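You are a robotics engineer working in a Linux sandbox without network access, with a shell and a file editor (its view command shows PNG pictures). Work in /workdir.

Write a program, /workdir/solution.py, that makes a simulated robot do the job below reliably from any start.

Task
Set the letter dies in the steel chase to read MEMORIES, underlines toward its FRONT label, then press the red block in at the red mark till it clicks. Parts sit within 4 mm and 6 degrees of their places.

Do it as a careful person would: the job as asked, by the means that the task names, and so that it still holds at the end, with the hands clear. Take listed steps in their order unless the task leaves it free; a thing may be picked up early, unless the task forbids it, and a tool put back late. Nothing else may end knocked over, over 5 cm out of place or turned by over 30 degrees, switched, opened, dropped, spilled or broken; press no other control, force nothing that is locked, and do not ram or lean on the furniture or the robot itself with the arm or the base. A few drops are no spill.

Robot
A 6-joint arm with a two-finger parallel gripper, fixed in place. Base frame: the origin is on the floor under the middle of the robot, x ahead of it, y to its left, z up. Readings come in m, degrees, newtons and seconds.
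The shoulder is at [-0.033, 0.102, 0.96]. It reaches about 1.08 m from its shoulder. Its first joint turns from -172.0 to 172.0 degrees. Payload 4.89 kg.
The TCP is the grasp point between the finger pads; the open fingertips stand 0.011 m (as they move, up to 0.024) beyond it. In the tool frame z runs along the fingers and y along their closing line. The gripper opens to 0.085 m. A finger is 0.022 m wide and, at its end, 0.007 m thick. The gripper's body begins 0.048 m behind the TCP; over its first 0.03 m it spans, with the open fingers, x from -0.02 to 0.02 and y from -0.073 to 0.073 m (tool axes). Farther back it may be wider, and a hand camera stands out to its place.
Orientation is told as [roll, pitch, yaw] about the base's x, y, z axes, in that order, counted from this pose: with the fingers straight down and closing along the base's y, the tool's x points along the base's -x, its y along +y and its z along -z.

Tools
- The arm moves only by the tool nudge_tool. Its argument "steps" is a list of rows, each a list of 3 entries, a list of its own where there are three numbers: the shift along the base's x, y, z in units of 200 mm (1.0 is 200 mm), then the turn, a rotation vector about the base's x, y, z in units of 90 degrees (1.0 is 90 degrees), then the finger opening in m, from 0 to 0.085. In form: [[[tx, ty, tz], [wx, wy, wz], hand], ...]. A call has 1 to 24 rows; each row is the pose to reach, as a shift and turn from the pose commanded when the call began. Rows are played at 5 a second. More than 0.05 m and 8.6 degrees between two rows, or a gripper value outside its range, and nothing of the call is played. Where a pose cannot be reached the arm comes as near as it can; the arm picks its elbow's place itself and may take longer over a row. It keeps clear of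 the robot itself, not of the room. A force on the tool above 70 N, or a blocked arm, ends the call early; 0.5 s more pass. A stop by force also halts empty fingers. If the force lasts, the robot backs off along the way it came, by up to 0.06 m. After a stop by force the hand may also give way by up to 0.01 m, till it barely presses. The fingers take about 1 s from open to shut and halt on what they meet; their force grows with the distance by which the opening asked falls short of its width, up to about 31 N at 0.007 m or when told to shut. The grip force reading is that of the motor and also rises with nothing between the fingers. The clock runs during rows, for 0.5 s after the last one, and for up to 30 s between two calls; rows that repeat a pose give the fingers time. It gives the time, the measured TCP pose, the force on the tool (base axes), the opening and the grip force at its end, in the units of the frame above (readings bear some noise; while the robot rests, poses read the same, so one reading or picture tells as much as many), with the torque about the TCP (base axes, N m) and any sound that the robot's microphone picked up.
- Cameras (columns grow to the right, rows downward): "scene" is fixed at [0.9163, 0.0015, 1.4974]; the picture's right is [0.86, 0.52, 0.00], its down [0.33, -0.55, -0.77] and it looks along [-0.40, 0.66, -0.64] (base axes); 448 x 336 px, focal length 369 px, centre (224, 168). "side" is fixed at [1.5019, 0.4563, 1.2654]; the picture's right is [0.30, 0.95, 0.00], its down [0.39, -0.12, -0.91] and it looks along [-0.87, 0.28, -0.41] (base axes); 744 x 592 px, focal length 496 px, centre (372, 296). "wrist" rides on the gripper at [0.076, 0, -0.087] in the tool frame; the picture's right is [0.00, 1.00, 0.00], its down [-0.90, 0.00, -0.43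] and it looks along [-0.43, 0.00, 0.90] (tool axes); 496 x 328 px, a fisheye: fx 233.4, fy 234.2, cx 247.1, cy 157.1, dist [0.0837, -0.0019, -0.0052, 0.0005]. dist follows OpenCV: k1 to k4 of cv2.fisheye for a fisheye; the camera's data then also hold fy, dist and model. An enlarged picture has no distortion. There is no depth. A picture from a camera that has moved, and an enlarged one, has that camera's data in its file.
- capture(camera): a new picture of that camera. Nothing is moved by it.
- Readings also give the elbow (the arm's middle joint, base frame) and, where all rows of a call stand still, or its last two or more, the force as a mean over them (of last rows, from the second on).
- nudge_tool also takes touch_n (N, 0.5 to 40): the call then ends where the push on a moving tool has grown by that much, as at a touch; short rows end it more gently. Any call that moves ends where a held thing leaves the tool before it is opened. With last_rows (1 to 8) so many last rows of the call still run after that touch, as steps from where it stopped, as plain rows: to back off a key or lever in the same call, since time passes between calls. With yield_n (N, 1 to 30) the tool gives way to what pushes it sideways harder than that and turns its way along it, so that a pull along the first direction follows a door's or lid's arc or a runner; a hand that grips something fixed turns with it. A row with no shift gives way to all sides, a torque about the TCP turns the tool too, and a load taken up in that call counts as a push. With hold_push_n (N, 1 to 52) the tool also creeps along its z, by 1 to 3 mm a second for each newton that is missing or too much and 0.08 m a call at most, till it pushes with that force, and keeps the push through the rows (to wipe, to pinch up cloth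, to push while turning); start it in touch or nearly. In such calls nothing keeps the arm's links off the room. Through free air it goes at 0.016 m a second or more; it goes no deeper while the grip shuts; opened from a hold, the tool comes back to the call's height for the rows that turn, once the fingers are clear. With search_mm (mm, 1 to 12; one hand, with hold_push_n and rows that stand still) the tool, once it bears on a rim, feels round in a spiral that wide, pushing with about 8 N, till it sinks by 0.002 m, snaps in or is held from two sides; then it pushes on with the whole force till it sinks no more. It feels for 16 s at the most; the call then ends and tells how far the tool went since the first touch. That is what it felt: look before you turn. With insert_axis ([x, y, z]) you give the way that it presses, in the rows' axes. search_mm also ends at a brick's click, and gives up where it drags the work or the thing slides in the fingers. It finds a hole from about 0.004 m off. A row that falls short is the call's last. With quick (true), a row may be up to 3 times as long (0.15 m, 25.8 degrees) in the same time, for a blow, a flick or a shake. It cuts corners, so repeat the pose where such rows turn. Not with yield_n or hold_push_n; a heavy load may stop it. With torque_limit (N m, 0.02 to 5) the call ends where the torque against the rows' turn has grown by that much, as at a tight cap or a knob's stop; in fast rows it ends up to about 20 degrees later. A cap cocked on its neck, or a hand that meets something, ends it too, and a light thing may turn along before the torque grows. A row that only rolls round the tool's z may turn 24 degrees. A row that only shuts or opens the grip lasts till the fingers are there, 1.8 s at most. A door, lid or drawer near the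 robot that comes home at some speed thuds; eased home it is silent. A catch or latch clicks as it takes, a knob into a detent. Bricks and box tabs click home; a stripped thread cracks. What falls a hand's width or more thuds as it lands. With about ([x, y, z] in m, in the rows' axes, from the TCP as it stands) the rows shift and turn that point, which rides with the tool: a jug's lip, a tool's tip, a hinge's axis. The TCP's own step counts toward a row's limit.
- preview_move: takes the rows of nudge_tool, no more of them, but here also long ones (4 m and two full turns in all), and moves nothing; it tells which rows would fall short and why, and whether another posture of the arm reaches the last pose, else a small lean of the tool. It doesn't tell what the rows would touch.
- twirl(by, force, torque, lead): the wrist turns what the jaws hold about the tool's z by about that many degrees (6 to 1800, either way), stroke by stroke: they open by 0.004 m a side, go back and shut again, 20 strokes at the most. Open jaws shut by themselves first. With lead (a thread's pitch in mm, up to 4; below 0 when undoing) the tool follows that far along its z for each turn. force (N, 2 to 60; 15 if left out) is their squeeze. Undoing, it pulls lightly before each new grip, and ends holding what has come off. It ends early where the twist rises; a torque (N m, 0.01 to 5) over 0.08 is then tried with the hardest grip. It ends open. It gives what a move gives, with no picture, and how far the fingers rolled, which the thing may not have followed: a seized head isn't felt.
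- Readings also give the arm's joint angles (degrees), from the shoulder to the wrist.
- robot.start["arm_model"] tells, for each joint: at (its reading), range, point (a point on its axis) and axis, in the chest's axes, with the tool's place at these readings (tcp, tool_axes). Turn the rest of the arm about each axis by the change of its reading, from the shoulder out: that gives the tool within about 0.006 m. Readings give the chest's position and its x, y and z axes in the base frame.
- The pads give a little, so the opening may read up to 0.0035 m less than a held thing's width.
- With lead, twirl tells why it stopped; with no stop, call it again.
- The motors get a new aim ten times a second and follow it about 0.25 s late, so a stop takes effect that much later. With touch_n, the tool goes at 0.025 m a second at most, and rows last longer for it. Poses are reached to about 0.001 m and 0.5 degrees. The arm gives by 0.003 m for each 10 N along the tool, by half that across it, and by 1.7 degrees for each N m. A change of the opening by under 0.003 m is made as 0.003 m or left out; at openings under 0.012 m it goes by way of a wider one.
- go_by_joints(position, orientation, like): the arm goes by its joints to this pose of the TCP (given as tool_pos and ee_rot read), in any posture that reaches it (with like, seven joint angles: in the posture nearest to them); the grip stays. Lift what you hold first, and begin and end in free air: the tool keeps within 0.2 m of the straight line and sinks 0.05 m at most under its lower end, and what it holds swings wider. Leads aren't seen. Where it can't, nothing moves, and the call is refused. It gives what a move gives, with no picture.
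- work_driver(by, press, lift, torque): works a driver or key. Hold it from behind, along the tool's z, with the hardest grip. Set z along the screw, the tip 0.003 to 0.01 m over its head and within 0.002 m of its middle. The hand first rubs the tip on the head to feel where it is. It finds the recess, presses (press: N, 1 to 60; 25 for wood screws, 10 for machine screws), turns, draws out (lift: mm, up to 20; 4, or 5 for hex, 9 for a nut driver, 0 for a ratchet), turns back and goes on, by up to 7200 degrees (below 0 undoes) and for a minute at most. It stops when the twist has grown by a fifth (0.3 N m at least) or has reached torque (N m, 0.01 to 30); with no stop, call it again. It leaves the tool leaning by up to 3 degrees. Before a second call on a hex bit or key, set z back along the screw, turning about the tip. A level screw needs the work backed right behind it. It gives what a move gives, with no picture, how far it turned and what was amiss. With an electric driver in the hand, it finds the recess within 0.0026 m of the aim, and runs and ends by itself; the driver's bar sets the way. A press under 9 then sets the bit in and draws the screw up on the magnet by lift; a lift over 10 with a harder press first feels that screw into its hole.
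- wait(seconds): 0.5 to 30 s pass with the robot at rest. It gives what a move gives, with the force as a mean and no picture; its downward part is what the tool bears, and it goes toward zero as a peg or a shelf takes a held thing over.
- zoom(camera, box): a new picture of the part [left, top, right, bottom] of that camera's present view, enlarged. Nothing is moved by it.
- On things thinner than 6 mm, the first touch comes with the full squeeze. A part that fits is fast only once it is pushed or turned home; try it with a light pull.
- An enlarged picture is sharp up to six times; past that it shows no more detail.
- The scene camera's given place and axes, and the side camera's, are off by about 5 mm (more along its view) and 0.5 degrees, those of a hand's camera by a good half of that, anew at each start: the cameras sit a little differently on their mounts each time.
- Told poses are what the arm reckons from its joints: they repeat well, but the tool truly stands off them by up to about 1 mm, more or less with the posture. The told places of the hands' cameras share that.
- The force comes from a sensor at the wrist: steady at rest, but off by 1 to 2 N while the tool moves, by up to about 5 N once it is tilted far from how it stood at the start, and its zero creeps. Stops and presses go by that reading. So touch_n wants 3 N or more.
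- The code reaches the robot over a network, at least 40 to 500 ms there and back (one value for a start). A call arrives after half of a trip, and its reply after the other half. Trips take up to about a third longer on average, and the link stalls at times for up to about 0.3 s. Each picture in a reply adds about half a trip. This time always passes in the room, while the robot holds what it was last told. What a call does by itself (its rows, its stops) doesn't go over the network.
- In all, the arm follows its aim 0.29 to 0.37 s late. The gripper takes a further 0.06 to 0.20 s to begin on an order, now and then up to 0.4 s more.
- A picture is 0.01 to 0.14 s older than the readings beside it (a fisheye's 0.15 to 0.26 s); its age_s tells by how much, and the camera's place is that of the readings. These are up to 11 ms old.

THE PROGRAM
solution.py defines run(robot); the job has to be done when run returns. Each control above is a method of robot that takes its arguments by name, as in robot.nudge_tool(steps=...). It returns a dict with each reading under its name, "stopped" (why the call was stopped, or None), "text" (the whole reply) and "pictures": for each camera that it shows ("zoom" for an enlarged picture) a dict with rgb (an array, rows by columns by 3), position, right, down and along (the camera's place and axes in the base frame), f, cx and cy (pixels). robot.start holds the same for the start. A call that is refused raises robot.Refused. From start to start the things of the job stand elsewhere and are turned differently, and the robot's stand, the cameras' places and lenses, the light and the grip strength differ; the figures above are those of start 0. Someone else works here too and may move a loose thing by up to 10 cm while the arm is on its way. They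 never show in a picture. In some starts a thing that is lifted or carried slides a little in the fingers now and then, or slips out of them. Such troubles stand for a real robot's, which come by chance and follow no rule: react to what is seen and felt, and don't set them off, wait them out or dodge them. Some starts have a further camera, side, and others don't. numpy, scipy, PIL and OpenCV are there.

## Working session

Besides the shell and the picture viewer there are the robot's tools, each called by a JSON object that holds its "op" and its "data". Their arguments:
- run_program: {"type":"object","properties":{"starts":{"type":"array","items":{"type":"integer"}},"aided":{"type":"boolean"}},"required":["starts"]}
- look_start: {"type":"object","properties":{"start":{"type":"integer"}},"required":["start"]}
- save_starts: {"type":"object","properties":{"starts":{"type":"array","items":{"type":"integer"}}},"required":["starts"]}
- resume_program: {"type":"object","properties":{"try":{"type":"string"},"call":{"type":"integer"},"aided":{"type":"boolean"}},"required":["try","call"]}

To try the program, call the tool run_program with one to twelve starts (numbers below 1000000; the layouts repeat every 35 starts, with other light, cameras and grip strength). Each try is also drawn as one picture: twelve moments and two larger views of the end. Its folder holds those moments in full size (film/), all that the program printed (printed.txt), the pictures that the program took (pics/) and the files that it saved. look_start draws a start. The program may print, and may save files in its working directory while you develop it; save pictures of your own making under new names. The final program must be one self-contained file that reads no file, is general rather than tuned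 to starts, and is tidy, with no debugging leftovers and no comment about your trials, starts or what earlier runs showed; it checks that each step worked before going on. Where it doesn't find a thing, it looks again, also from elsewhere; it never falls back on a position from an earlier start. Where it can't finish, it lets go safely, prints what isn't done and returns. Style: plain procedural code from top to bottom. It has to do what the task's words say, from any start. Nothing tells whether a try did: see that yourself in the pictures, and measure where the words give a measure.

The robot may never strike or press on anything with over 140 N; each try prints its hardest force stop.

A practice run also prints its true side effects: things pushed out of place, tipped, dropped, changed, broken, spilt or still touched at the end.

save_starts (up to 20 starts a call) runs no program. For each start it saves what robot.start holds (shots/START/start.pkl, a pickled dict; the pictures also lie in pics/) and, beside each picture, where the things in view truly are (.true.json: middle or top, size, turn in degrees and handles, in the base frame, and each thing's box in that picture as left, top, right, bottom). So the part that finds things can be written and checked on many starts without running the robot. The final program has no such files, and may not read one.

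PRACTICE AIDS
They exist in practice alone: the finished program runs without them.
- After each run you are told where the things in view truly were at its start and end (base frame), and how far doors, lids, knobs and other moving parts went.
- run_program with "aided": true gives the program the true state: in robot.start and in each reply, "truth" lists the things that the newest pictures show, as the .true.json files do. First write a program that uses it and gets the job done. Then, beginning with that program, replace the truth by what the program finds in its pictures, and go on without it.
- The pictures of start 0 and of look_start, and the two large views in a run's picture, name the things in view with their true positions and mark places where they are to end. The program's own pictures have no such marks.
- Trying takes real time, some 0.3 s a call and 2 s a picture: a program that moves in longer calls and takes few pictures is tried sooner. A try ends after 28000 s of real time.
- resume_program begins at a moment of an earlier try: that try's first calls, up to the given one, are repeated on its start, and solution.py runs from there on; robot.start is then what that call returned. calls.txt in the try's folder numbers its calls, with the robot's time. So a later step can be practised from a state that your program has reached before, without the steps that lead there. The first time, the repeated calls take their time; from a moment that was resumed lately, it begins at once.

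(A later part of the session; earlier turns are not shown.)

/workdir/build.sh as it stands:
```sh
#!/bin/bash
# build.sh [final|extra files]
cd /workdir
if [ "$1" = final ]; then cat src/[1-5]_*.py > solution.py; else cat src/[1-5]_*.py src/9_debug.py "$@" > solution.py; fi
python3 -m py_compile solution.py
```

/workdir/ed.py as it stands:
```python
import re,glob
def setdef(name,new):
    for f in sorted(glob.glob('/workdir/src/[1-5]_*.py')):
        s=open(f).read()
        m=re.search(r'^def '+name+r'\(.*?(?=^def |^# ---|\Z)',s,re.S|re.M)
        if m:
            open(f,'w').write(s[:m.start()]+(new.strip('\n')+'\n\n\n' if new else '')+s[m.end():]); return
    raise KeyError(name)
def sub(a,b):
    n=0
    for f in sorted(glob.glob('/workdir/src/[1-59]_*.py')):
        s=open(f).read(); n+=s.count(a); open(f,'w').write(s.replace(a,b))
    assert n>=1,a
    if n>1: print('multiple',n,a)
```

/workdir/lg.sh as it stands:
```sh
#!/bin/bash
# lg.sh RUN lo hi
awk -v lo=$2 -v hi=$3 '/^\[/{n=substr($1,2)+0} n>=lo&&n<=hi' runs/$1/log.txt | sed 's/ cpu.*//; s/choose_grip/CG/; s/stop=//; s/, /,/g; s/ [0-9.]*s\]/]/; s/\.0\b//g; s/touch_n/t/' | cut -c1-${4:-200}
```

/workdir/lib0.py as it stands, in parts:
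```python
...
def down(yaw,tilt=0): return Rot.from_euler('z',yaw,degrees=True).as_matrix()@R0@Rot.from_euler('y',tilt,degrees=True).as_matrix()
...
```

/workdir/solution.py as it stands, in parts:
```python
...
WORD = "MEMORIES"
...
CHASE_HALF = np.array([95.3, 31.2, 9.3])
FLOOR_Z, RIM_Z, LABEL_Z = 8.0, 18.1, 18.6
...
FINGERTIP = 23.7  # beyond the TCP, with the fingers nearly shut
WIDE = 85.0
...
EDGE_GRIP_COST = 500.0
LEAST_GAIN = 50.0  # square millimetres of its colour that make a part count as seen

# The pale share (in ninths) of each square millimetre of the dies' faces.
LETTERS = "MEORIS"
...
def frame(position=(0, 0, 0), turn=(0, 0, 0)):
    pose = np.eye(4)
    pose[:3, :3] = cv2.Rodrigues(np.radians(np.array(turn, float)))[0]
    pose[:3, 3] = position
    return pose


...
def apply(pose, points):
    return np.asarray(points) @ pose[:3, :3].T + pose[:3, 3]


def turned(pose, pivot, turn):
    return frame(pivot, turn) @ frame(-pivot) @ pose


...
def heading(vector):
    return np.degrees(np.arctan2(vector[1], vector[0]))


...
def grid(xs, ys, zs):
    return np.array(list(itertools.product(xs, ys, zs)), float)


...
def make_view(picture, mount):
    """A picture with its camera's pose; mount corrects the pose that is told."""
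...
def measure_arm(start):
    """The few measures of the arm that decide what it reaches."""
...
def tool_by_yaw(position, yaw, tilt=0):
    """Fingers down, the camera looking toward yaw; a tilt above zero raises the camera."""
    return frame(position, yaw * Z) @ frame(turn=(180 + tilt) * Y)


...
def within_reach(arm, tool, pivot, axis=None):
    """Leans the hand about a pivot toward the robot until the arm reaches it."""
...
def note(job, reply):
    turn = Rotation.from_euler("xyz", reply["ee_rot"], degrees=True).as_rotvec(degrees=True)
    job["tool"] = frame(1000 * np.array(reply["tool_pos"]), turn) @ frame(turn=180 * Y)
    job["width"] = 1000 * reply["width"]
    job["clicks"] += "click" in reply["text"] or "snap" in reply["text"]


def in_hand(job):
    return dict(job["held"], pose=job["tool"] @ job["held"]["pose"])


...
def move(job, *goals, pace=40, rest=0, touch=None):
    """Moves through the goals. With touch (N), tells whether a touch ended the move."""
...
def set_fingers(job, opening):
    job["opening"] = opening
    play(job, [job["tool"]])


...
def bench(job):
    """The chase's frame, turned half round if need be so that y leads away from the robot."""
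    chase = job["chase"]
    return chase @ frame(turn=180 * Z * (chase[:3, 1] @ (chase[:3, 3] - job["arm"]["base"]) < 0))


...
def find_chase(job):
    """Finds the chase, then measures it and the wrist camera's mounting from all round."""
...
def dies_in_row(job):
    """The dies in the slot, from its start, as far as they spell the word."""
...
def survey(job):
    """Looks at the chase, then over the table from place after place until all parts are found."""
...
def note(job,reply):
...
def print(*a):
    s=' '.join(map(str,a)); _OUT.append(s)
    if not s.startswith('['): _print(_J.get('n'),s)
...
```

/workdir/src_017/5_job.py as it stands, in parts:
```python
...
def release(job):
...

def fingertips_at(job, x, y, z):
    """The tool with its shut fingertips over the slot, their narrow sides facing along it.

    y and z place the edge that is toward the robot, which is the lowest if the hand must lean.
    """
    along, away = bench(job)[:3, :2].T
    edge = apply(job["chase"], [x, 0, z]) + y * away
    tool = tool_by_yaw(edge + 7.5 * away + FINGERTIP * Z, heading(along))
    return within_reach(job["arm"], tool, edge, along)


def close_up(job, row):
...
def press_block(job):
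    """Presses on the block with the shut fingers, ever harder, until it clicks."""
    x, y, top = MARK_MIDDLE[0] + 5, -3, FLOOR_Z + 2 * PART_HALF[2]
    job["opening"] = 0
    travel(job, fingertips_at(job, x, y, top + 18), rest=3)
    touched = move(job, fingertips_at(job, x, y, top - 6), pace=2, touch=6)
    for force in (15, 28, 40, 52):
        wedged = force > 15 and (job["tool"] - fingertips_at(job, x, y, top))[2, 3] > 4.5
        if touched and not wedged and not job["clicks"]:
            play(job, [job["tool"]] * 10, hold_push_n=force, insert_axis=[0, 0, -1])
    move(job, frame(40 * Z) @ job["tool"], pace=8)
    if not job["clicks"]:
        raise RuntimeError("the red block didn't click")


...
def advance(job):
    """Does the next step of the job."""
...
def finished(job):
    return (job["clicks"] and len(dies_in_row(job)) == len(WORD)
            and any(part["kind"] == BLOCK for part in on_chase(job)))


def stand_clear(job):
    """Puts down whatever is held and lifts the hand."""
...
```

{"op": "run_program", "data": {"starts": [108,144,181,217,253,289,325,362,400,436,472,508]}}

```text
start 108: the program ran to its end; ended at 414 s after 203 calls; force stops 0; side effects: none; picture: runs/018_start108/film.png
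truly, at the start (base frame, m): steel chase middle [0.791, 0.501, 0.769], turned -29.0 degrees; letter die middle [0.714, 0.337, 0.773], turned -3.0 degrees; letter die middle [0.631, 0.474, 0.773], turned 97.0 degrees; letter die middle [0.545, 0.475, 0.773], turned -31.0 degrees; letter die middle [0.679, 0.443, 0.773], turned 64.0 degrees; letter die middle [0.617, 0.595, 0.773], turned -53.0 degrees; letter die middle [0.761, 0.363, 0.773], turned -145.0 degrees; letter die middle [0.596, 0.535, 0.773], turned 129.0 degrees; letter die middle [0.604, 0.665, 0.773], turned -28.0 degrees; locking block middle [0.791, 0.327, 0.773], turned -17.0 degrees
truly, at the end (base frame, m): steel chase middle [0.791, 0.501, 0.769], turned -29.0 degrees; letter die middle [0.735, 0.533, 0.781], turned -29.0 degrees; letter die middle [0.748, 0.525, 0.781], turned -29.0 degrees; letter die middle [0.763, 0.517, 0.781], turned -29.0 degrees; letter die middle [0.776, 0.509, 0.781], turned -29.0 degrees; letter die middle [0.79, 0.501, 0.781], turned -29.0 degrees; letter die middle [0.804, 0.493, 0.781], turned -29.0 degrees; letter die middle [0.818, 0.486, 0.781], turned -29.0 degrees; letter die middle [0.832, 0.478, 0.781], turned -29.0 degrees; locking block middle [0.848, 0.469, 0.781], turned -29.0 degrees; card tag middle [0.987, 0.729, 0.761], turned -47.0 degrees; card tag middle [1.043, 0.678, 0.761], turned -42.0 degrees; card tag middle [0.937, 0.786, 0.761], turned -41.0 degrees; tulle piece middle [0.861, 0.875, 0.763], its own corners [[0.79, 0.88, 0.76], [0.872, 0.81, 0.76], [0.93, 0.868, 0.76], [0.848, 0.938, 0.76]], 100% lying open; window frame middle [0.578, 0.85, 0.761], turned -48.0 degrees; album cover middle [1.178, 0.355, 0.86], turned to 24.8 degrees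 (shut 0.0, open 255.0)
truly, parts that move: album cover turns from 0 (shut) to 255 (open) degrees: 24.8 at the start, 24.8 to 24.8 on the way, 24.8 at the end
86    TEXT 86 stopped in row 5: the held thing left the tool; the commanded pose is now the measured one
86 Looking again, as a part has slipped out of the fingers.
196    TEXT 196 heard: snap
203 Done: the chase reads MEMORIES and the red block has clicked in.

start 144: the program ran to its end; ended at 360 s after 186 calls; force stops 0; side effects: none; picture: runs/018_start144/film.png
truly, at the start (base frame, m): steel chase middle [0.766, 0.493, 0.769], turned -81.0 degrees; letter die middle [0.68, 0.363, 0.773], turned -44.0 degrees; letter die middle [0.643, 0.577, 0.773], turned -55.0 degrees; letter die middle [0.557, 0.611, 0.773], turned -73.0 degrees; letter die middle [0.693, 0.42, 0.773], turned 21.0 degrees; letter die middle [0.58, 0.447, 0.773], turned 87.0 degrees; letter die middle [0.747, 0.322, 0.773], turned -173.0 degrees; letter die middle [0.547, 0.479, 0.773], turned 17.0 degrees; letter die middle [0.615, 0.534, 0.773], turned -31.0 degrees; locking block middle [0.798, 0.299, 0.773], turned -46.0 degrees
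truly, at the end (base frame, m): steel chase middle [0.766, 0.494, 0.769], turned -81.0 degrees; letter die middle [0.756, 0.558, 0.781], turned -81.0 degrees; letter die middle [0.758, 0.542, 0.781], turned -81.0 degrees; letter die middle [0.761, 0.526, 0.781], turned -81.0 degrees; letter die middle [0.763, 0.511, 0.781], turned -81.0 degrees; letter die middle [0.765, 0.495, 0.781], turned -81.0 degrees; letter die middle [0.768, 0.479, 0.781], turned -81.0 degrees; letter die middle [0.771, 0.463, 0.781], turned -81.0 degrees; letter die middle [0.773, 0.447, 0.781], turned -81.0 degrees; locking block middle [0.776, 0.43, 0.781], turned 98.0 degrees; card tag middle [0.991, 0.681, 0.761], turned -52.0 degrees; card tag middle [0.947, 0.742, 0.761], turned -46.0 degrees; card tag middle [1.042, 0.625, 0.761], turned -47.0 degrees; tulle piece middle [0.88, 0.838, 0.763], its own corners [[0.809, 0.85, 0.76], [0.884, 0.773, 0.76], [0.948, 0.825, 0.76], [0.873, 0.902, 0.76]], 100% lying open; window frame middle [0.595, 0.839, 0.761], turned -53.0 degrees; large tulle bow middle [1.13, 0.335, 0.956], its own corners [[1.16, 0.285, 0.947], [1.121, 0.343, 0.978], [1.109, 0.354, 0.924], [1.101, 0.38, 0.932]], 33% lying open
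truly, parts that move: large tulle bow knot turns from 0 (shut) to 188 (open) degrees: 0 at the start, 0 to 0 on the way, 0 at the end; album cover turns from 0 (shut) to 255 (open) degrees: 24.8 at the start, 24.8 to 24.8 on the way, 24.8 at the end; striped album page turns from 0 (shut) to 255 (open) degrees: 9.3 at the start, 9.3 to 9.3 on the way, 9.3 at the end; flowered album page turns from 0 (shut) to 255 (open) degrees: 9.6 at the start, 9.6 to 9.6 on the way, 9.6 at the end; small tulle bow knot turns from 0 (shut) to 188 (open) degrees: -0 at the start, -0 to -0 on the way, -0 at the end; dotted album page turns from 0 (shut) to 255 (open) degrees: 2.8 at the start, 2.8 to 2.8 on the way, 2.8 at the end
179    TEXT 179 heard: snap
186 Done: the chase reads MEMORIES and the red block has clicked in.

start 181: the program ran to its end; ended at 433 s after 189 calls; force stops 0; side effects: none; picture: runs/018_start181/film.png
truly, at the start (base frame, m): steel chase middle [0.685, 0.514, 0.769], turned -61.0 degrees; letter die middle [0.672, 0.366, 0.773], turned -27.0 degrees; letter die middle [0.614, 0.482, 0.773], turned 30.0 degrees; letter die middle [0.54, 0.657, 0.773], turned 136.0 degrees; letter die middle [0.541, 0.459, 0.773], turned 51.0 degrees; letter die middle [0.525, 0.551, 0.773], turned -27.0 degrees; letter die middle [0.819, 0.319, 0.773], turned -153.0 degrees; letter die middle [0.617, 0.34, 0.773], turned 150.0 degrees; letter die middle [0.528, 0.603, 0.773], turned -28.0 degrees; locking block middle [0.649, 0.42, 0.768], turned 164.0 degrees
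truly, at the end (base frame, m): steel chase middle [0.685, 0.515, 0.769], turned -61.0 degrees; letter die middle [0.653, 0.572, 0.781], turned -61.0 degrees; letter die middle [0.661, 0.558, 0.781], turned -61.0 degrees; letter die middle [0.669, 0.544, 0.781], turned -61.0 degrees; letter die middle [0.677, 0.53, 0.781], turned -61.0 degrees; letter die middle [0.684, 0.515, 0.781], turned -61.0 degrees; letter die middle [0.692, 0.502, 0.781], turned -61.0 degrees; letter die middle [0.7, 0.488, 0.781], turned -61.0 degrees; letter die middle [0.708, 0.474, 0.781], turned -61.0 degrees; locking block middle [0.716, 0.458, 0.781], turned 119.0 degrees; card tag middle [0.919, 0.674, 0.761], turned -52.0 degrees; card tag middle [0.874, 0.736, 0.761], turned -46.0 degrees; card tag middle [0.971, 0.619, 0.761], turned -47.0 degrees; tulle piece middle [0.806, 0.831, 0.763], its own corners [[0.736, 0.842, 0.76], [0.812, 0.765, 0.76], [0.874, 0.818, 0.76], [0.799, 0.895, 0.76]], 100% lying open; window frame middle [0.522, 0.83, 0.761], turned -53.0 degrees; window backing middle [0.605, 0.9, 0.761], turned -48.0 degrees
truly, parts that move: album cover turns from 0 (shut) to 255 (open) degrees: 24.8 at the start, 24.8 to 24.8 on the way, 24.8 at the end; striped album page turns from 0 (shut) to 255 (open) degrees: 9.3 at the start, 9.3 to 9.3 on the way, 9.3 at the end; flowered album page turns from 0 (shut) to 255 (open) degrees: 9.6 at the start, 9.6 to 9.6 on the way, 9.6 at the end; dotted album page turns from 0 (shut) to 255 (open) degrees: 2.8 at the start, 2.8 to 2.8 on the way, 2.8 at the end
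182    TEXT 182 heard: snap
189 Done: the chase reads MEMORIES and the red block has clicked in.

start 217: the program ran to its end; ended at 535 s after 221 calls; force stops 0; side effects: none; picture: runs/018_start217/film.png
truly, at the start (base frame, m): steel chase middle [0.674, 0.479, 0.769], turned -70.0 degrees; letter die middle [0.612, 0.343, 0.773], turned -47.0 degrees; letter die middle [0.565, 0.457, 0.773], turned 69.0 degrees; letter die middle [0.489, 0.641, 0.773], turned -18.0 degrees; letter die middle [0.656, 0.357, 0.773], turned 59.0 degrees; letter die middle [0.575, 0.565, 0.773], turned 33.0 degrees; letter die middle [0.634, 0.273, 0.773], turned 174.0 degrees; letter die middle [0.517, 0.477, 0.773], turned 118.0 degrees; letter die middle [0.457, 0.601, 0.773], turned -6.0 degrees; locking block middle [0.729, 0.347, 0.768], turned -126.0 degrees
truly, at the end (base frame, m): steel chase middle [0.675, 0.48, 0.769], turned -70.0 degrees; letter die middle [0.653, 0.541, 0.781], turned -70.0 degrees; letter die middle [0.658, 0.526, 0.781], turned -70.0 degrees; letter die middle [0.664, 0.511, 0.781], turned -70.0 degrees; letter die middle [0.668, 0.496, 0.781], turned -70.0 degrees; letter die middle [0.674, 0.481, 0.781], turned -70.0 degrees; letter die middle [0.679, 0.465, 0.781], turned -70.0 degrees; letter die middle [0.685, 0.451, 0.781], turned -70.0 degrees; letter die middle [0.69, 0.435, 0.781], turned -70.0 degrees; locking block middle [0.696, 0.419, 0.781], turned -71.0 degrees; card tag middle [0.89, 0.672, 0.761], turned -52.0 degrees; card tag middle [0.844, 0.733, 0.761], turned -46.0 degrees; card tag middle [0.941, 0.618, 0.761], turned -47.0 degrees; tulle piece middle [0.776, 0.828, 0.763], its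 own corners [[0.705, 0.839, 0.76], [0.781, 0.763, 0.76], [0.844, 0.815, 0.76], [0.768, 0.892, 0.76]], 100% lying open; window frame middle [0.491, 0.825, 0.761], turned -53.0 degrees; large tulle bow middle [1.033, 0.328, 0.956], its own corners [[1.064, 0.279, 0.947], [1.024, 0.337, 0.978], [1.012, 0.347, 0.924], [1.003, 0.373, 0.932]], 33% lying open
truly, parts that move: large tulle bow knot turns from 0 (shut) to 188 (open) degrees: 0 at the start, 0 to 0 on the way, 0 at the end; album cover turns from 0 (shut) to 255 (open) degrees: 24.8 at the start, 24.8 to 24.8 on the way, 24.8 at the end; striped album page turns from 0 (shut) to 255 (open) degrees: 9.3 at the start, 9.3 to 9.3 on the way, 9.3 at the end; flowered album page turns from 0 (shut) to 255 (open) degrees: 9.6 at the start, 9.6 to 9.6 on the way, 9.6 at the end
192 Looking again, as the red block didn't click.
214    TEXT 214 heard: snap
221 Done: the chase reads MEMORIES and the red block has clicked in.

start 253: the program ran to its end; ended at 478 s after 229 calls; force stops 0; side effects: none; picture: runs/018_start253/film.png
truly, at the start (base frame, m): steel chase middle [0.567, 0.596, 0.769], turned -56.0 degrees; letter die middle [0.546, 0.423, 0.773], turned -28.0 degrees; letter die middle [0.442, 0.579, 0.773], turned 140.0 degrees; letter die middle [0.439, 0.673, 0.773], turned -58.0 degrees; letter die middle [0.525, 0.462, 0.773], turned 56.0 degrees; letter die middle [0.337, 0.591, 0.773], turned -82.0 degrees; letter die middle [0.706, 0.478, 0.773], turned -71.0 degrees; letter die middle [0.483, 0.429, 0.773], turned 151.0 degrees; letter die middle [0.403, 0.607, 0.773], turned -15.0 degrees; locking block middle [0.587, 0.459, 0.773], turned -52.0 degrees
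truly, at the end (base frame, m): steel chase middle [0.567, 0.596, 0.769], turned -56.0 degrees; letter die middle [0.548, 0.624, 0.781], turned -56.0 degrees; letter die middle [0.54, 0.637, 0.781], turned -56.0 degrees; letter die middle [0.531, 0.65, 0.781], turned -56.0 degrees; letter die middle [0.557, 0.61, 0.781], turned -56.0 degrees; letter die middle [0.566, 0.597, 0.781], turned -56.0 degrees; letter die middle [0.575, 0.584, 0.781], turned -56.0 degrees; letter die middle [0.583, 0.57, 0.781], turned -56.0 degrees; letter die middle [0.593, 0.557, 0.781], turned -56.0 degrees; locking block middle [0.603, 0.542, 0.781], turned 124.0 degrees; card tag middle [0.74, 0.836, 0.761], turned -41.0 degrees; card tag middle [0.801, 0.793, 0.761], turned -36.0 degrees; card tag middle [0.683, 0.887, 0.761], turned -35.0 degrees; tulle piece middle [0.598, 0.967, 0.763], its own corners [[0.527, 0.964, 0.76], [0.616, 0.904, 0.76], [0.667, 0.968, 0.76], [0.578, 1.028, 0.76]], 100% lying open; large tulle bow middle [0.946, 0.526, 0.956], its own corners [[0.986, 0.483, 0.947], [0.936, 0.532, 0.978], [0.921, 0.541, 0.924], [0.908, 0.564, 0.932]], 33% lying open; window frame middle [0.319, 0.91, 0.761], turned -42.0 degrees
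truly, parts that move: large tulle bow knot turns from 0 (shut) to 188 (open) degrees: 0 at the start, 0 to 0 on the way, 0 at the end; album cover turns from 0 (shut) to 255 (open) degrees: 24.8 at the start, 24.8 to 24.8 on the way, 24.8 at the end; striped album page turns from 0 (shut) to 255 (open) degrees: 9.3 at the start, 9.3 to 9.3 on the way, 9.3 at the end; small tulle bow knot turns from 0 (shut) to 188 (open) degrees: -0 at the start, -0 to -0 on the way, -0 at the end; flowered album page turns from 0 (shut) to 255 (open) degrees: 9.6 at the start, 9.6 to 9.6 on the way, 9.6 at the end; dotted album page turns from 0 (shut) to 255 (open) degrees: 2.8 at the start, 2.8 to 2.8 on the way, 2.8 at the end
35 Looking again, as the fingers missed the M.
136    TEXT 136 stopped in row 5: the held thing left the tool; the commanded pose is now the measured one
136 Looking again, as a part has slipped out of the fingers.
222    TEXT 222 heard: snap
229 Done: the chase reads MEMORIES and the red block has clicked in.

start 289: the program ran to its end; ended at 392 s after 173 calls; force stops 0; side effects: none; picture: runs/018_start289/film.png
truly, at the start (base frame, m): steel chase middle [0.585, 0.626, 0.769], turned -25.0 degrees; letter die middle [0.609, 0.501, 0.773], turned -33.0 degrees; letter die middle [0.485, 0.601, 0.773], turned -66.0 degrees; letter die middle [0.421, 0.687, 0.773], turned 5.0 degrees; letter die middle [0.486, 0.734, 0.773], turned -99.0 degrees; letter die middle [0.43, 0.571, 0.773], turned 144.0 degrees; letter die middle [0.559, 0.432, 0.773], turned -122.0 degrees; letter die middle [0.494, 0.518, 0.773], turned 116.0 degrees; letter die middle [0.419, 0.774, 0.773], turned 1.0 degrees; locking block middle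 [0.681, 0.473, 0.773], turned -24.0 degrees
truly, at the end (base frame, m): steel chase middle [0.585, 0.626, 0.769], turned -25.0 degrees; letter die middle [0.526, 0.653, 0.781], turned -25.0 degrees; letter die middle [0.541, 0.647, 0.781], turned -25.0 degrees; letter die middle [0.555, 0.64, 0.781], turned -25.0 degrees; letter die middle [0.57, 0.633, 0.781], turned -25.0 degrees; letter die middle [0.584, 0.626, 0.781], turned -25.0 degrees; letter die middle [0.599, 0.62, 0.781], turned -25.0 degrees; letter die middle [0.613, 0.613, 0.781], turned -25.0 degrees; letter die middle [0.628, 0.606, 0.781], turned -25.0 degrees; locking block middle [0.644, 0.598, 0.781], turned -26.0 degrees; card tag middle [0.772, 0.872, 0.761], turned -41.0 degrees; card tag middle [0.833, 0.828, 0.761], turned -36.0 degrees; card tag middle [0.716, 0.923, 0.761], turned -35.0 degrees; tulle piece middle [0.631, 1.003, 0.763], its own corners [[0.56, 1.001, 0.76], [0.649, 0.94, 0.76], [0.7, 1.004, 0.76], [0.611, 1.064, 0.76]], 100% lying open; window frame middle [0.352, 0.948, 0.761], turned -42.0 degrees; large tulle bow middle [0.977, 0.561, 0.956], its own corners [[1.017, 0.518, 0.947], [0.967, 0.567, 0.978], [0.952, 0.575, 0.924], [0.94, 0.598, 0.932]], 33% lying open
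truly, parts that move: album cover turns from 0 (shut) to 255 (open) degrees: 24.8 at the start, 24.8 to 24.8 on the way, 24.8 at the end; striped album page turns from 0 (shut) to 255 (open) degrees: 9.3 at the start, 9.3 to 9.3 on the way, 9.3 at the end; flowered album page turns from 0 (shut) to 255 (open) degrees: 9.6 at the start, 9.6 to 9.6 on the way, 9.6 at the end; dotted album page turns from 0 (shut) to 255 (open) degrees: 2.8 at the start, 2.8 to 2.8 on the way, 2.8 at the end
166    TEXT 166 heard: snap
173 Done: the chase reads MEMORIES and the red block has clicked in.

start 325: the program ran to its end; ended at 486 s after 223 calls; force stops 0; side effects: none; picture: runs/018_start325/film.png
truly, at the start (base frame, m): steel chase middle [0.671, 0.581, 0.769], turned -25.0 degrees; letter die middle [0.794, 0.454, 0.773], turned -52.0 degrees; letter die middle [0.579, 0.53, 0.773], turned 18.0 degrees; letter die middle [0.47, 0.605, 0.773], turned -21.0 degrees; letter die middle [0.732, 0.419, 0.773], turned 145.0 degrees; letter die middle [0.618, 0.499, 0.773], turned -43.0 degrees; letter die middle [0.831, 0.426, 0.773], turned -150.0 degrees; letter die middle [0.529, 0.503, 0.773], turned 91.0 degrees; letter die middle [0.518, 0.633, 0.773], turned 64.0 degrees; locking block middle [0.756, 0.474, 0.768], turned 136.0 degrees
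truly, at the end (base frame, m): steel chase middle [0.671, 0.581, 0.769], turned -25.0 degrees; letter die middle [0.612, 0.608, 0.781], turned -25.0 degrees; letter die middle [0.626, 0.602, 0.781], turned -25.0 degrees; letter die middle [0.641, 0.595, 0.781], turned -25.0 degrees; letter die middle [0.655, 0.588, 0.781], turned -25.0 degrees; letter die middle [0.67, 0.581, 0.781], turned -25.0 degrees; letter die middle [0.685, 0.575, 0.781], turned -25.0 degrees; letter die middle [0.699, 0.568, 0.781], turned -25.0 degrees; letter die middle [0.714, 0.562, 0.781], turned -25.0 degrees; locking block middle [0.73, 0.554, 0.781], turned 156.0 degrees; card tag middle [0.901, 0.745, 0.761], turned -47.0 degrees; card tag middle [0.851, 0.802, 0.761], turned -41.0 degrees; card tag middle [0.957, 0.695, 0.761], turned -42.0 degrees; window frame middle [0.492, 0.867, 0.761], turned -48.0 degrees; tulle piece middle [0.776, 0.891, 0.763], its own corners [[0.704, 0.897, 0.76], [0.786, 0.827, 0.76], [0.844, 0.884, 0.76], [0.763, 0.955, 0.76]], 100% lying open; window backing middle [0.569, 0.944, 0.761], turned -43.0 degrees
truly, parts that move: album cover turns from 0 (shut) to 255 (open) degrees: 24.8 at the start, 24.8 to 24.8 on the way, 24.8 at the end; striped album page turns from 0 (shut) to 255 (open) degrees: 9.3 at the start, 9.3 to 9.3 on the way, 9.3 at the end; flowered album page turns from 0 (shut) to 255 (open) degrees: 9.6 at the start, 9.6 to 9.6 on the way, 9.6 at the end; dotted album page turns from 0 (shut) to 255 (open) degrees: 2.8 at the start, 2.8 to 2.8 on the way, 2.8 at the end
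27    TEXT 27 stopped in row 5: the held thing left the tool; the commanded pose is now the measured one
27 Looking again, as a part has slipped out of the fingers.
135    TEXT 135 stopped in row 8: the held thing left the tool; the commanded pose is now the measured one
135 Looking again, as a part has slipped out of the fingers.
216    TEXT 216 heard: snap
223 Done: the chase reads MEMORIES and the red block has clicked in.

start 362: the program ran to its end; ended at 501 s after 262 calls; force stops 0; side effects: none; picture: runs/018_start362/film.png
truly, at the start (base frame, m): steel chase middle [0.752, 0.55, 0.769], turned -60.0 degrees; letter die middle [0.681, 0.39, 0.773], turned -65.0 degrees; letter die middle [0.638, 0.623, 0.773], turned -27.0 degrees; letter die middle [0.631, 0.555, 0.773], turned -83.0 degrees; letter die middle [0.611, 0.491, 0.773], turned 59.0 degrees; letter die middle [0.573, 0.453, 0.773], turned -27.0 degrees; letter die middle [0.725, 0.416, 0.773], turned 81.0 degrees; letter die middle [0.565, 0.536, 0.773], turned -86.0 degrees; letter die middle [0.573, 0.67, 0.773], turned -37.0 degrees; locking block middle [0.752, 0.38, 0.768], turned -103.0 degrees
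truly, at the end (base frame, m): steel chase middle [0.752, 0.55, 0.769], turned -60.0 degrees; letter die middle [0.72, 0.606, 0.781], turned -60.0 degrees; letter die middle [0.728, 0.593, 0.781], turned -60.0 degrees; letter die middle [0.735, 0.579, 0.781], turned -60.0 degrees; letter die middle [0.744, 0.565, 0.781], turned -60.0 degrees; letter die middle [0.751, 0.551, 0.781], turned -60.0 degrees; letter die middle [0.76, 0.537, 0.781], turned -60.0 degrees; letter die middle [0.768, 0.523, 0.781], turned -60.0 degrees; letter die middle [0.776, 0.509, 0.781], turned -60.0 degrees; locking block middle [0.785, 0.494, 0.781], turned 120.0 degrees; card tag middle [0.96, 0.757, 0.761], turned -48.0 degrees; card tag middle [0.91, 0.815, 0.761], turned -42.0 degrees; card tag middle [1.015, 0.706, 0.761], turned -43.0 degrees; tulle piece middle [0.835, 0.905, 0.763], its own corners [[0.764, 0.911, 0.76], [0.846, 0.84, 0.76], [0.904, 0.897, 0.76], [0.824, 0.968, 0.76]], 100% lying open; window frame middle [0.552, 0.883, 0.761], turned -49.0 degrees; window backing middle [0.629, 0.958, 0.761], turned -44.0 degrees
truly, parts that move: album cover turns from 0 (shut) to 255 (open) degrees: 24.8 at the start, 24.8 to 24.8 on the way, 24.8 at the end
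28    TEXT 28 stopped in row 4: the held thing left the tool; the commanded pose is now the measured one
28 Looking again, as a part has slipped out of the fingers.
46    TEXT 46 stopped in row 4: the held thing left the tool; the commanded pose is now the measured one
46 Looking again, as a part has slipped out of the fingers.
255    TEXT 255 heard: snap
262 Done: the chase reads MEMORIES and the red block has clicked in.

start 400: the program ran to its end; ended at 331 s after 171 calls; force stops 0; side effects: none; picture: runs/018_start400/film.png
truly, at the start (base frame, m): steel chase middle [0.751, 0.487, 0.769], turned -60.0 degrees; letter die middle [0.689, 0.282, 0.773], turned -39.0 degrees; letter die middle [0.693, 0.427, 0.773], turned 11.0 degrees; letter die middle [0.617, 0.41, 0.773], turned 150.0 degrees; letter die middle [0.755, 0.334, 0.773], turned 43.0 degrees; letter die middle [0.571, 0.367, 0.773], turned -34.0 degrees; letter die middle [0.835, 0.253, 0.773], turned -139.0 degrees; letter die middle [0.645, 0.36, 0.773], turned -113.0 degrees; letter die middle [0.632, 0.558, 0.773], turned -15.0 degrees; locking block middle [0.878, 0.279, 0.773], turned -50.0 degrees
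truly, at the end (base frame, m): steel chase middle [0.751, 0.487, 0.769], turned -60.0 degrees; letter die middle [0.735, 0.516, 0.781], turned -60.0 degrees; letter die middle [0.726, 0.53, 0.781], turned -60.0 degrees; letter die middle [0.718, 0.543, 0.781], turned -60.0 degrees; letter die middle [0.742, 0.502, 0.781], turned -60.0 degrees; letter die middle [0.75, 0.488, 0.781], turned -60.0 degrees; letter die middle [0.758, 0.474, 0.781], turned -60.0 degrees; letter die middle [0.767, 0.461, 0.781], turned -60.0 degrees; letter die middle [0.775, 0.447, 0.781], turned -60.0 degrees; locking block middle [0.783, 0.431, 0.781], turned -60.0 degrees; card tag middle [0.949, 0.689, 0.761], turned -45.0 degrees; card tag middle [0.995, 0.629, 0.761], turned -51.0 degrees; window frame middle [0.594, 0.776, 0.761], turned -52.0 degrees; card tag middle [1.048, 0.575, 0.761], turned -46.0 degrees; tulle piece middle [0.879, 0.783, 0.763], its own corners [[0.808, 0.793, 0.76], [0.885, 0.718, 0.76], [0.947, 0.771, 0.76], [0.87, 0.847, 0.76]], 100% lying open; window backing middle [0.676, 0.847, 0.761], turned -47.0 degrees
truly, parts that move: album cover turns from 0 (shut) to 255 (open) degrees: 24.8 at the start, 24.8 to 24.8 on the way, 24.8 at the end; striped album page turns from 0 (shut) to 255 (open) degrees: 9.3 at the start, 9.3 to 9.3 on the way, 9.3 at the end; flowered album page turns from 0 (shut) to 255 (open) degrees: 9.6 at the start, 9.6 to 9.6 on the way, 9.6 at the end; dotted album page turns from 0 (shut) to 255 (open) degrees: 2.8 at the start, 2.8 to 2.8 on the way, 2.8 at the end
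164    TEXT 164 heard: snap
171 Done: the chase reads MEMORIES and the red block has clicked in.

start 436: the program ran to its end; ended at 496 s after 243 calls; force stops 0; side effects: none; picture: runs/018_start436/film.png
truly, at the start (base frame, m): steel chase middle [0.796, 0.457, 0.769], turned -70.0 degrees; letter die middle [0.709, 0.31, 0.773], turned -175.0 degrees; letter die middle [0.676, 0.404, 0.773], turned -33.0 degrees; letter die middle [0.549, 0.524, 0.773], turned 83.0 degrees; letter die middle [0.756, 0.326, 0.773], turned -77.0 degrees; letter die middle [0.604, 0.454, 0.773], turned -17.0 degrees; letter die middle [0.89, 0.362, 0.773], turned -138.0 degrees; letter die middle [0.676, 0.525, 0.773], turned 94.0 degrees; letter die middle [0.67, 0.592, 0.773], turned -18.0 degrees; locking block middle [0.843, 0.282, 0.773], turned -41.0 degrees
truly, at the end (base frame, m): steel chase middle [0.796, 0.457, 0.769], turned -70.0 degrees; letter die middle [0.773, 0.518, 0.781], turned -70.0 degrees; letter die middle [0.779, 0.503, 0.781], turned -70.0 degrees; letter die middle [0.785, 0.488, 0.781], turned -70.0 degrees; letter die middle [0.79, 0.473, 0.781], turned -70.0 degrees; letter die middle [0.796, 0.458, 0.781], turned -70.0 degrees; letter die middle [0.801, 0.443, 0.781], turned -70.0 degrees; letter die middle [0.806, 0.428, 0.781], turned -70.0 degrees; letter die middle [0.811, 0.412, 0.781], turned -70.0 degrees; locking block middle [0.818, 0.396, 0.781], turned -70.0 degrees; card tag middle [1.024, 0.637, 0.761], turned -51.0 degrees; card tag middle [0.977, 0.697, 0.761], turned -45.0 degrees; card tag middle [1.077, 0.583, 0.761], turned -46.0 degrees; tulle piece middle [0.907, 0.79, 0.763], its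 own corners [[0.836, 0.8, 0.76], [0.914, 0.725, 0.76], [0.976, 0.779, 0.76], [0.898, 0.854, 0.76]], 100% lying open; window frame middle [0.623, 0.782, 0.761], turned -52.0 degrees; window backing middle [0.704, 0.854, 0.761], turned -47.0 degrees
49    TEXT 49 stopped in row 4: the held thing left the tool; the commanded pose is now the measured one
49 Looking again, as a part has slipped out of the fingers.
88    TEXT 88 stopped in row 6: the held thing left the tool; the commanded pose is now the measured one
88 Looking again, as a part has slipped out of the fingers.
236    TEXT 236 heard: snap
243 Done: the chase reads MEMORIES and the red block has clicked in.

start 472: the program ran to its end; ended at 396 s after 186 calls; force stops 0; side effects: none; picture: runs/018_start472/film.png
truly, at the start (base frame, m): steel chase middle [0.641, 0.555, 0.769], turned -40.0 degrees; letter die middle [0.682, 0.371, 0.773], turned -32.0 degrees; letter die middle [0.59, 0.503, 0.773], turned -48.0 degrees; letter die middle [0.478, 0.475, 0.773], turned -44.0 degrees; letter die middle [0.621, 0.469, 0.773], turned -103.0 degrees; letter die middle [0.497, 0.597, 0.773], turned -77.0 degrees; letter die middle [0.646, 0.431, 0.773], turned -155.0 degrees; letter die middle [0.713, 0.421, 0.773], turned 160.0 degrees; letter die middle [0.53, 0.63, 0.773], turned -26.0 degrees; locking block middle [0.648, 0.334, 0.768], turned -82.0 degrees
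truly, at the end (base frame, m): steel chase middle [0.641, 0.555, 0.769], turned -40.0 degrees; letter die middle [0.616, 0.576, 0.781], turned -40.0 degrees; letter die middle [0.604, 0.586, 0.781], turned -40.0 degrees; letter die middle [0.592, 0.597, 0.781], turned -40.0 degrees; letter die middle [0.628, 0.566, 0.781], turned -40.0 degrees; letter die middle [0.641, 0.556, 0.781], turned -40.0 degrees; letter die middle [0.653, 0.546, 0.781], turned -40.0 degrees; letter die middle [0.665, 0.535, 0.781], turned -40.0 degrees; letter die middle [0.677, 0.525, 0.781], turned -40.0 degrees; locking block middle [0.691, 0.514, 0.781], turned 140.0 degrees; card tag middle [0.859, 0.778, 0.761], turned -44.0 degrees; card tag middle [0.906, 0.718, 0.761], turned -50.0 degrees; window frame middle [0.503, 0.857, 0.761], turned -51.0 degrees; card tag middle [0.96, 0.666, 0.761], turned -45.0 degrees; tulle piece middle [0.787, 0.87, 0.763], its own corners [[0.716, 0.878, 0.76], [0.795, 0.805, 0.76], [0.856, 0.86, 0.76], [0.777, 0.934, 0.76]], 100% lying open; window backing middle [0.582, 0.93, 0.761], turned -46.0 degrees
truly, parts that move: large tulle bow knot turns from 0 (shut) to 188 (open) degrees: 0 at the start, 0 to 0 on the way, 0 at the end; album cover turns from 0 (shut) to 255 (open) degrees: 24.8 at the start, 24.8 to 24.8 on the way, 24.8 at the end; striped album page turns from 0 (shut) to 255 (open) degrees: 9.3 at the start, 9.3 to 9.3 on the way, 9.3 at the end; flowered album page turns from 0 (shut) to 255 (open) degrees: 9.6 at the start, 9.6 to 9.6 on the way, 9.6 at the end
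179    TEXT 179 heard: snap
186 Done: the chase reads MEMORIES and the red block has clicked in.

start 508: the program ran to its end; ended at 381 s after 188 calls; force stops 0; side effects: none; picture: runs/018_start508/film.png
truly, at the start (base frame, m): steel chase middle [0.678, 0.472, 0.769], turned -47.0 degrees; letter die middle [0.666, 0.302, 0.773], turned -16.0 degrees; letter die middle [0.607, 0.454, 0.773], turned 130.0 degrees; letter die middle [0.574, 0.621, 0.773], turned 85.0 degrees; letter die middle [0.597, 0.402, 0.773], turned 45.0 degrees; letter die middle [0.469, 0.404, 0.773], turned -126.0 degrees; letter die middle [0.589, 0.303, 0.773], turned -144.0 degrees; letter die middle [0.479, 0.451, 0.773], turned 126.0 degrees; letter die middle [0.516, 0.552, 0.773], turned -144.0 degrees; locking block middle [0.732, 0.341, 0.768], turned 69.0 degrees
truly, at the end (base frame, m): steel chase middle [0.678, 0.473, 0.769], turned -47.0 degrees; letter die middle [0.634, 0.52, 0.781], turned -47.0 degrees; letter die middle [0.645, 0.509, 0.781], turned -47.0 degrees; letter die middle [0.656, 0.497, 0.781], turned -47.0 degrees; letter die middle [0.666, 0.485, 0.781], turned -47.0 degrees; letter die middle [0.677, 0.473, 0.781], turned -47.0 degrees; letter die middle [0.688, 0.462, 0.781], turned -47.0 degrees; letter die middle [0.699, 0.45, 0.781], turned -47.0 degrees; letter die middle [0.71, 0.438, 0.781], turned -47.0 degrees; locking block middle [0.722, 0.425, 0.781], turned 133.0 degrees; card tag middle [0.89, 0.691, 0.761], turned -47.0 degrees; card tag middle [0.84, 0.749, 0.761], turned -41.0 degrees; card tag middle [0.945, 0.641, 0.761], turned -42.0 degrees; tulle piece middle [0.764, 0.837, 0.763], its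 own corners [[0.693, 0.843, 0.76], [0.775, 0.773, 0.76], [0.833, 0.831, 0.76], [0.751, 0.901, 0.76]], 100% lying open; window frame middle [0.48, 0.813, 0.761], turned -48.0 degrees; large tulle bow middle [1.06, 0.36, 0.956], its own corners [[1.094, 0.313, 0.947], [1.05, 0.367, 0.978], [1.037, 0.377, 0.924], [1.026, 0.401, 0.932]], 33% lying open
truly, parts that move: album cover turns from 0 (shut) to 255 (open) degrees: 24.8 at the start, 24.8 to 24.8 on the way, 24.8 at the end; striped album page turns from 0 (shut) to 255 (open) degrees: 9.3 at the start, 9.3 to 9.3 on the way, 9.3 at the end; flowered album page turns from 0 (shut) to 255 (open) degrees: 9.6 at the start, 9.6 to 9.6 on the way, 9.6 at the end; dotted album page turns from 0 (shut) to 255 (open) degrees: 2.8 at the start, 2.8 to 2.8 on the way, 2.8 at the end
181    TEXT 181 heard: snap
188 Done: the chase reads MEMORIES and the red block has clicked in.
```

```bash
cd /workdir; ./build.sh final; cp solution.py backup_018.py; ./lg.sh 018_start217 170 221 170 | grep -v "search_solid"; ./lg.sh 018_start253 25 52 170 | grep -v "search_solid"; for r in runs/018*; do echo $(basename $r) ins $(grep -c "'touch_n': 9" $r/log.txt) cu $(grep -c "'touch_n': 8" $r/log.txt) $(grep -o "hold_push_n': [0-9]*" $r/log.txt | cut -d' ' -f2) $(grep fit_mount $r/log.txt | sed -E 's/.*, ([0-9.]*)\] \[0.0, 0.0.*\] ([0-9.]*) cpu.*/z \1 \2/'); done
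```

```text
[174] inspect_solid red block [-0.1,-79.2,13] [-0,0,-34.5]
[174] CG red block [599.3,452.9,774] [-0,0,-104.8] -> grip [4.5,0,24.2] [0,0,180] w22 o34 goal [64.1,-0,21] [0,0,0]
[176] play {'t': 5} False tool [3.5,-81.3,37.3] [-0.1,0.1,145.8] F [-0.3,0.3,0.7]
[177] set_fingers 22.1
[179] measure_held [3.8,0.5,-24.5] [0,0,180]
[180] play {'t': 5} False tool [68.5,0.8,58.6] [0.2,-0,179.8] F [-0.1,-0.2,0.4] part [64.7,0.3,34.1] [-0.2,0,-0.2]
[181] play {'t': 9} True tool [68.5,0.2,47.1] [0.2,-0,-179.7] F [1.4,0.3,2] part [64.7,-0.4,22.6] [-0.2,0,0.3]
[187] play {'t': 6} True tool [69.8,5,58.5] [0.1,0.3,0.2] F [-0.6,0.2,1.4]
[188] play {'hold_push_n': 15,'insert_axis': [0,0,-1]} False tool [70.2,6.3,58.1] [0.4,0.4,0.3] F [-0.9,-0.7,15.6]
[189] play {'hold_push_n': 28,'insert_axis': [0,0,-1]} False tool [70.1,6,57.2] [0.5,0.5,0.3] F [-0.8,-1.7,27.2]
[190] play {'hold_push_n': 40,'insert_axis': [0,0,-1]} False tool [70,6,57.1] [0.6,0.5,0.4] F [-0.5,-5.3,39.2]
[191] play {'hold_push_n': 52,'insert_axis': [0,0,-1]} False tool [70,6,57] [0.7,0.6,0.4] F [-0,-8.4,52.3]
Looking again,as the red block didn't click.
[199] check_row [('S','[47.2,0.3,21] [0,0,-0.2]'),('red block','[63.9,0.2,23.5] [9.1,-78.6,-85.7]')] row 8
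[199] survey [('red block',[696,420],-156)]
[210] inspect_solid red block [65.1,-0,21.8] [-0.5,-0,179.9]
[212] play {'t': 6} True tool [70.1,5.3,58.5] [-0.1,-0,0.2] F [-0.1,0,1.1]
[213] play {'hold_push_n': 15,'insert_axis': [0,0,-1]} False tool [70.2,6.3,58] [0.2,0.1,0.2] F [-0.3,-0.1,14.2]
   TEXT 214 heard: snap
[214] play {'hold_push_n': 28,'insert_axis': [0,0,-1]} False tool [70.2,5.9,56.8] [0.2,0.2,0.2] F [-0.1,-6,29.5]
[221] check_row [('S','[47.1,0.1,21] [0,0,-0]'),('red block','[62.6,0.7,23.6] [46.6,82.1,-135.6]')] row 8
Done: the chase reads MEMORIES and the red block has clicked in.
[28] survey [('E',[443,579],140),('M',[440,673],-58),('S',[404,607],-15),('R',[338,591],-82),('M',[546,423],-28),('I',[706,478],-70),('E',[483,429],151),('O',[525,462],56
[28] CG M [440.1,673.1,773.5] [0,0,-58.1] -> grip [4.5,0,24.2] [0,0,180] w22 o34 goal [-63.1,0,21] [0,0,-0]
[31] CG M [439.8,672.9,773.5] [0,0,-58.3] -> grip [4.5,0,24.2] [0,0,180] w22 o34 goal [-63.1,0,21] [0,0,-0]
[33] play {'t': 5} False tool [-129.4,-63.2,37.2] [0.1,-0.1,178.1] F [-0.4,0.9,0.9]
[34] set_fingers 0
Looking again,as the fingers missed the M.
[42] check_row [] row 0
018_start108 ins 9 cu 0 15 28 z 761.0 0.99
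018_start144 ins 10 cu 0 15 28 z 761.3 0.98
018_start181 ins 9 cu 0 15 28 z 760.1 0.99
018_start217 ins 9 cu 0 15 28 40 52 15 28 z 761.0 0.98
018_start253 ins 9 cu 0 15 28 z 760.5 0.98
018_start289 ins 9 cu 0 15 28 z 760.7 0.98
018_start325 ins 9 cu 0 15 28 z 760.9 0.97
018_start362 ins 9 cu 0 15 28 z 760.6 0.98
018_start400 ins 9 cu 0 15 z 761.6 0.98
018_start436 ins 9 cu 0 15 z 759.4 0.98
018_start472 ins 9 cu 0 15 28 z 762.2 0.97
018_start508 ins 9 cu 0 15 28 z 760.3 0.98
```

```bash
cd /workdir && cat > e5.py <<'E'
from ed import *
setdef('fingertips_at','''
def fingertips_at(job, x, y, z):
    """The tool with its shut fingertips over the slot, their narrow sides facing along it.

    The hand leans toward the robot, so y and z place the fingertips' lowest edge.
    """
    along, away = bench(job)[:3, :2].T
    edge = apply(job["chase"], [x, 0, z]) + y * away
    tool = tool_by_yaw(edge + 7.5 * away + FINGERTIP * Z, heading(along))
    return within_reach(job["arm"], turned(tool, edge, 4 * along), edge, along)
''')
sub('MARK_MIDDLE[0] + 5, -3, FLOOR_Z','MARK_MIDDLE[0] + 5, -2, FLOOR_Z')
setdef('run','''
def let_go(job):
    """Lowers what is still held until it touches, and leaves it there."""
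    drop = (in_hand(job)["pose"] - job["chase"])[2, 3]
    try:
        move(job, frame(-drop * Z) @ job["tool"], pace=2.5, touch=5)
        release(job)
    except (RuntimeError, job["robot"].Refused) as trouble:
        print(f"Opening the fingers here, as {trouble}.")
        job["held"] = None
        set_fingers(job, min(job["width"] + 10, WIDE))


def run(robot):
    job = dict(robot=robot, arm=measure_arm(robot.start), mount=frame(), opening=WIDE,
               chase=None, parts=[], misses=[], failed_grips=[], held=None, clicks=0, closed=0)
    note(job, robot.start)
    job["home"] = job["tool"][:3, 3]
    job["lens"] = make_view(robot.start["pictures"]["wrist"], frame())
    job["eye"] = inv(job["tool"]) @ job["lens"]["told"]
    try:
        find_chase(job)
        survey(job)
    except (RuntimeError, robot.Refused) as trouble:
        print(f"Not done: no die is set, as {trouble}.")
        return
    # Between the parts and the chase there is sure to be table on which to put things down.
    places = [part["pose"][:3, 3] for part in job["parts"]]
    places += list(apply(job["chase"], grid((-1, 1), (-1, 1), [0]) * CHASE_HALF))
    job["ground"] = cv2.convexHull(np.float32(places)[:, :2].copy())

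    troubles, upset = 0, False
    for _ in range(MOST_STEPS):
        try:
            if upset:
                stand_clear(job)
                if troubles >= MOST_TROUBLES:
                    break
                survey(job)
            upset = False
            if finished(job):
                print(f"Done: the chase reads {WORD} and the red block has clicked in.")
                return
            advance(job)
        except (RuntimeError, robot.Refused) as trouble:
            print(f"Looking again, as {trouble}.")
            troubles, upset = troubles + 1, True
    if job["held"]:
        let_go(job)
    print(f"Not done: {len(dies_in_row(job))} of {len(WORD)} dies are set, and they aren't locked.")
''')
sub('''LEAST_GAIN = 50.0  # square millimetres of its colour that make a part count as seen
''','''LEAST_GAIN = 50.0  # square millimetres of its colour that make a part count as seen
MOST_STEPS, MOST_TROUBLES = 120, 24
''')
E
python3 e5.py; python3 - <<'E'
s=open('/workdir/src/5_job.py').read().rstrip('\n')+'\n'; open('/workdir/src/5_job.py','w').write(s)
E
./build.sh final; awk 'length>100{print FILENAME": "FNR": "$0}' src/[1-5]_*.py; python3 -m pyflakes solution.py 2>&1 | head; python3 - <<'E'
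import re,ast
s=open('/workdir/solution.py').read(); t=ast.parse(s)
names=[n.name for n in t.body if isinstance(n,ast.FunctionDef)]+[x.id for n in t.body if isinstance(n,ast.Assign) for tg in n.targets for x in ast.walk(tg) if isinstance(x,ast.Name)]
print('unused',[n for n in names if len(re.findall(r'\b'+n+r'\b',s))<2]); print(len(s.splitlines()))
E
grep -n "#" solution.py | grep -v "# ---"
```

```text
src/2_vision.py: 229:     lighting = np.linalg.qr(np.column_stack([pattern, pattern * x, pattern * y, x * 0 + 1, x, y]))[0]
src/2_vision.py: 257:         upright = cv2.warpAffine(flat, cv2.getRotationMatrix2D((centre, centre), -yaw, 1), flat.shape)
src/2_vision.py: 287:     """For each pose, the area where a part would cover its own colour less that where it wouldn't."""
src/2_vision.py: 341:     """Refines a part's rough pose by its edges. Gives a merit to compare rivals by, and the pose."""
src/4_look.py: 68:     spans = [np.linspace(half - size, size - half, 2 * int(size / half - 0.2) + 1) for size in middle]
src/4_look.py: 223:         if abs(local[0, 3]) < SLOT_END - 6 and abs(local[1, 3]) < 1.3 and angle(local[:3, 0], X) < 5:
src/4_look.py: 294:     poses, gain = search_solid(views, kind, chase, apply(inv(chase), middle), np.array([20, 20, 30]))
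src/4_look.py: 309:             if die["kind"] in FACES and apart(die, part) < (25 if die["kind"] == part["kind"] else 13):
src/5_job.py: 96:     first, last = (row[-1]["seat"] + 2 * PART_HALF[0] if row else packed(0)), SLOT_END - PART_HALF[0]
src/5_job.py: 132:         facing = pose[:3, 2] @ bench(job)[:3, 1] - abs(pose[2, 2]) * pose[:3, 1] @ job["chase"][:3, 1]
src/5_job.py: 176:     tips = apply(inv(bench(job)) @ back, grid([0], [-job["width"] / 2, job["width"] / 2], [FINGERTIP]))
src/5_job.py: 326:     if slack > (2 if job["closed"] == len(row) else 1) and not over_chase(job, part["pose"][:3, 3], 5):
python3.13: No module named pyflakes
unused ['wrapped', 'run']
1459
34:FINGERTIP = 23.7  # beyond the TCP, with the fingers nearly shut
36:TRAVEL_Z = 90.0  # of the TCP over the table
40:LEAST_GAIN = 50.0  # square millimetres of its colour that make a part count as seen
43:# The pale share (in ninths) of each square millimetre of the dies' faces.
526:    # The part's sides are so alike that any of them may have been taken for another.
798:        # The hand keeps its height until its own camera has borne the sighting out.
964:    # A die that is no longer read keeps its seat only if a stray part lies on top of it.
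1035:    # One picture shows depth poorly, so a part counts as slid only where that fits much better.
1059:    # The camera and the wrist stay over the clear ground in front of the chase if they can.
1179:        # The next grip is easiest with the head, or else the underline, toward the robot.
1303:    # The arm has given under the push, so the fingers go well back before they rise.
1436:    # Between the parts and the chase there is sure to be table on which to put things down.
```

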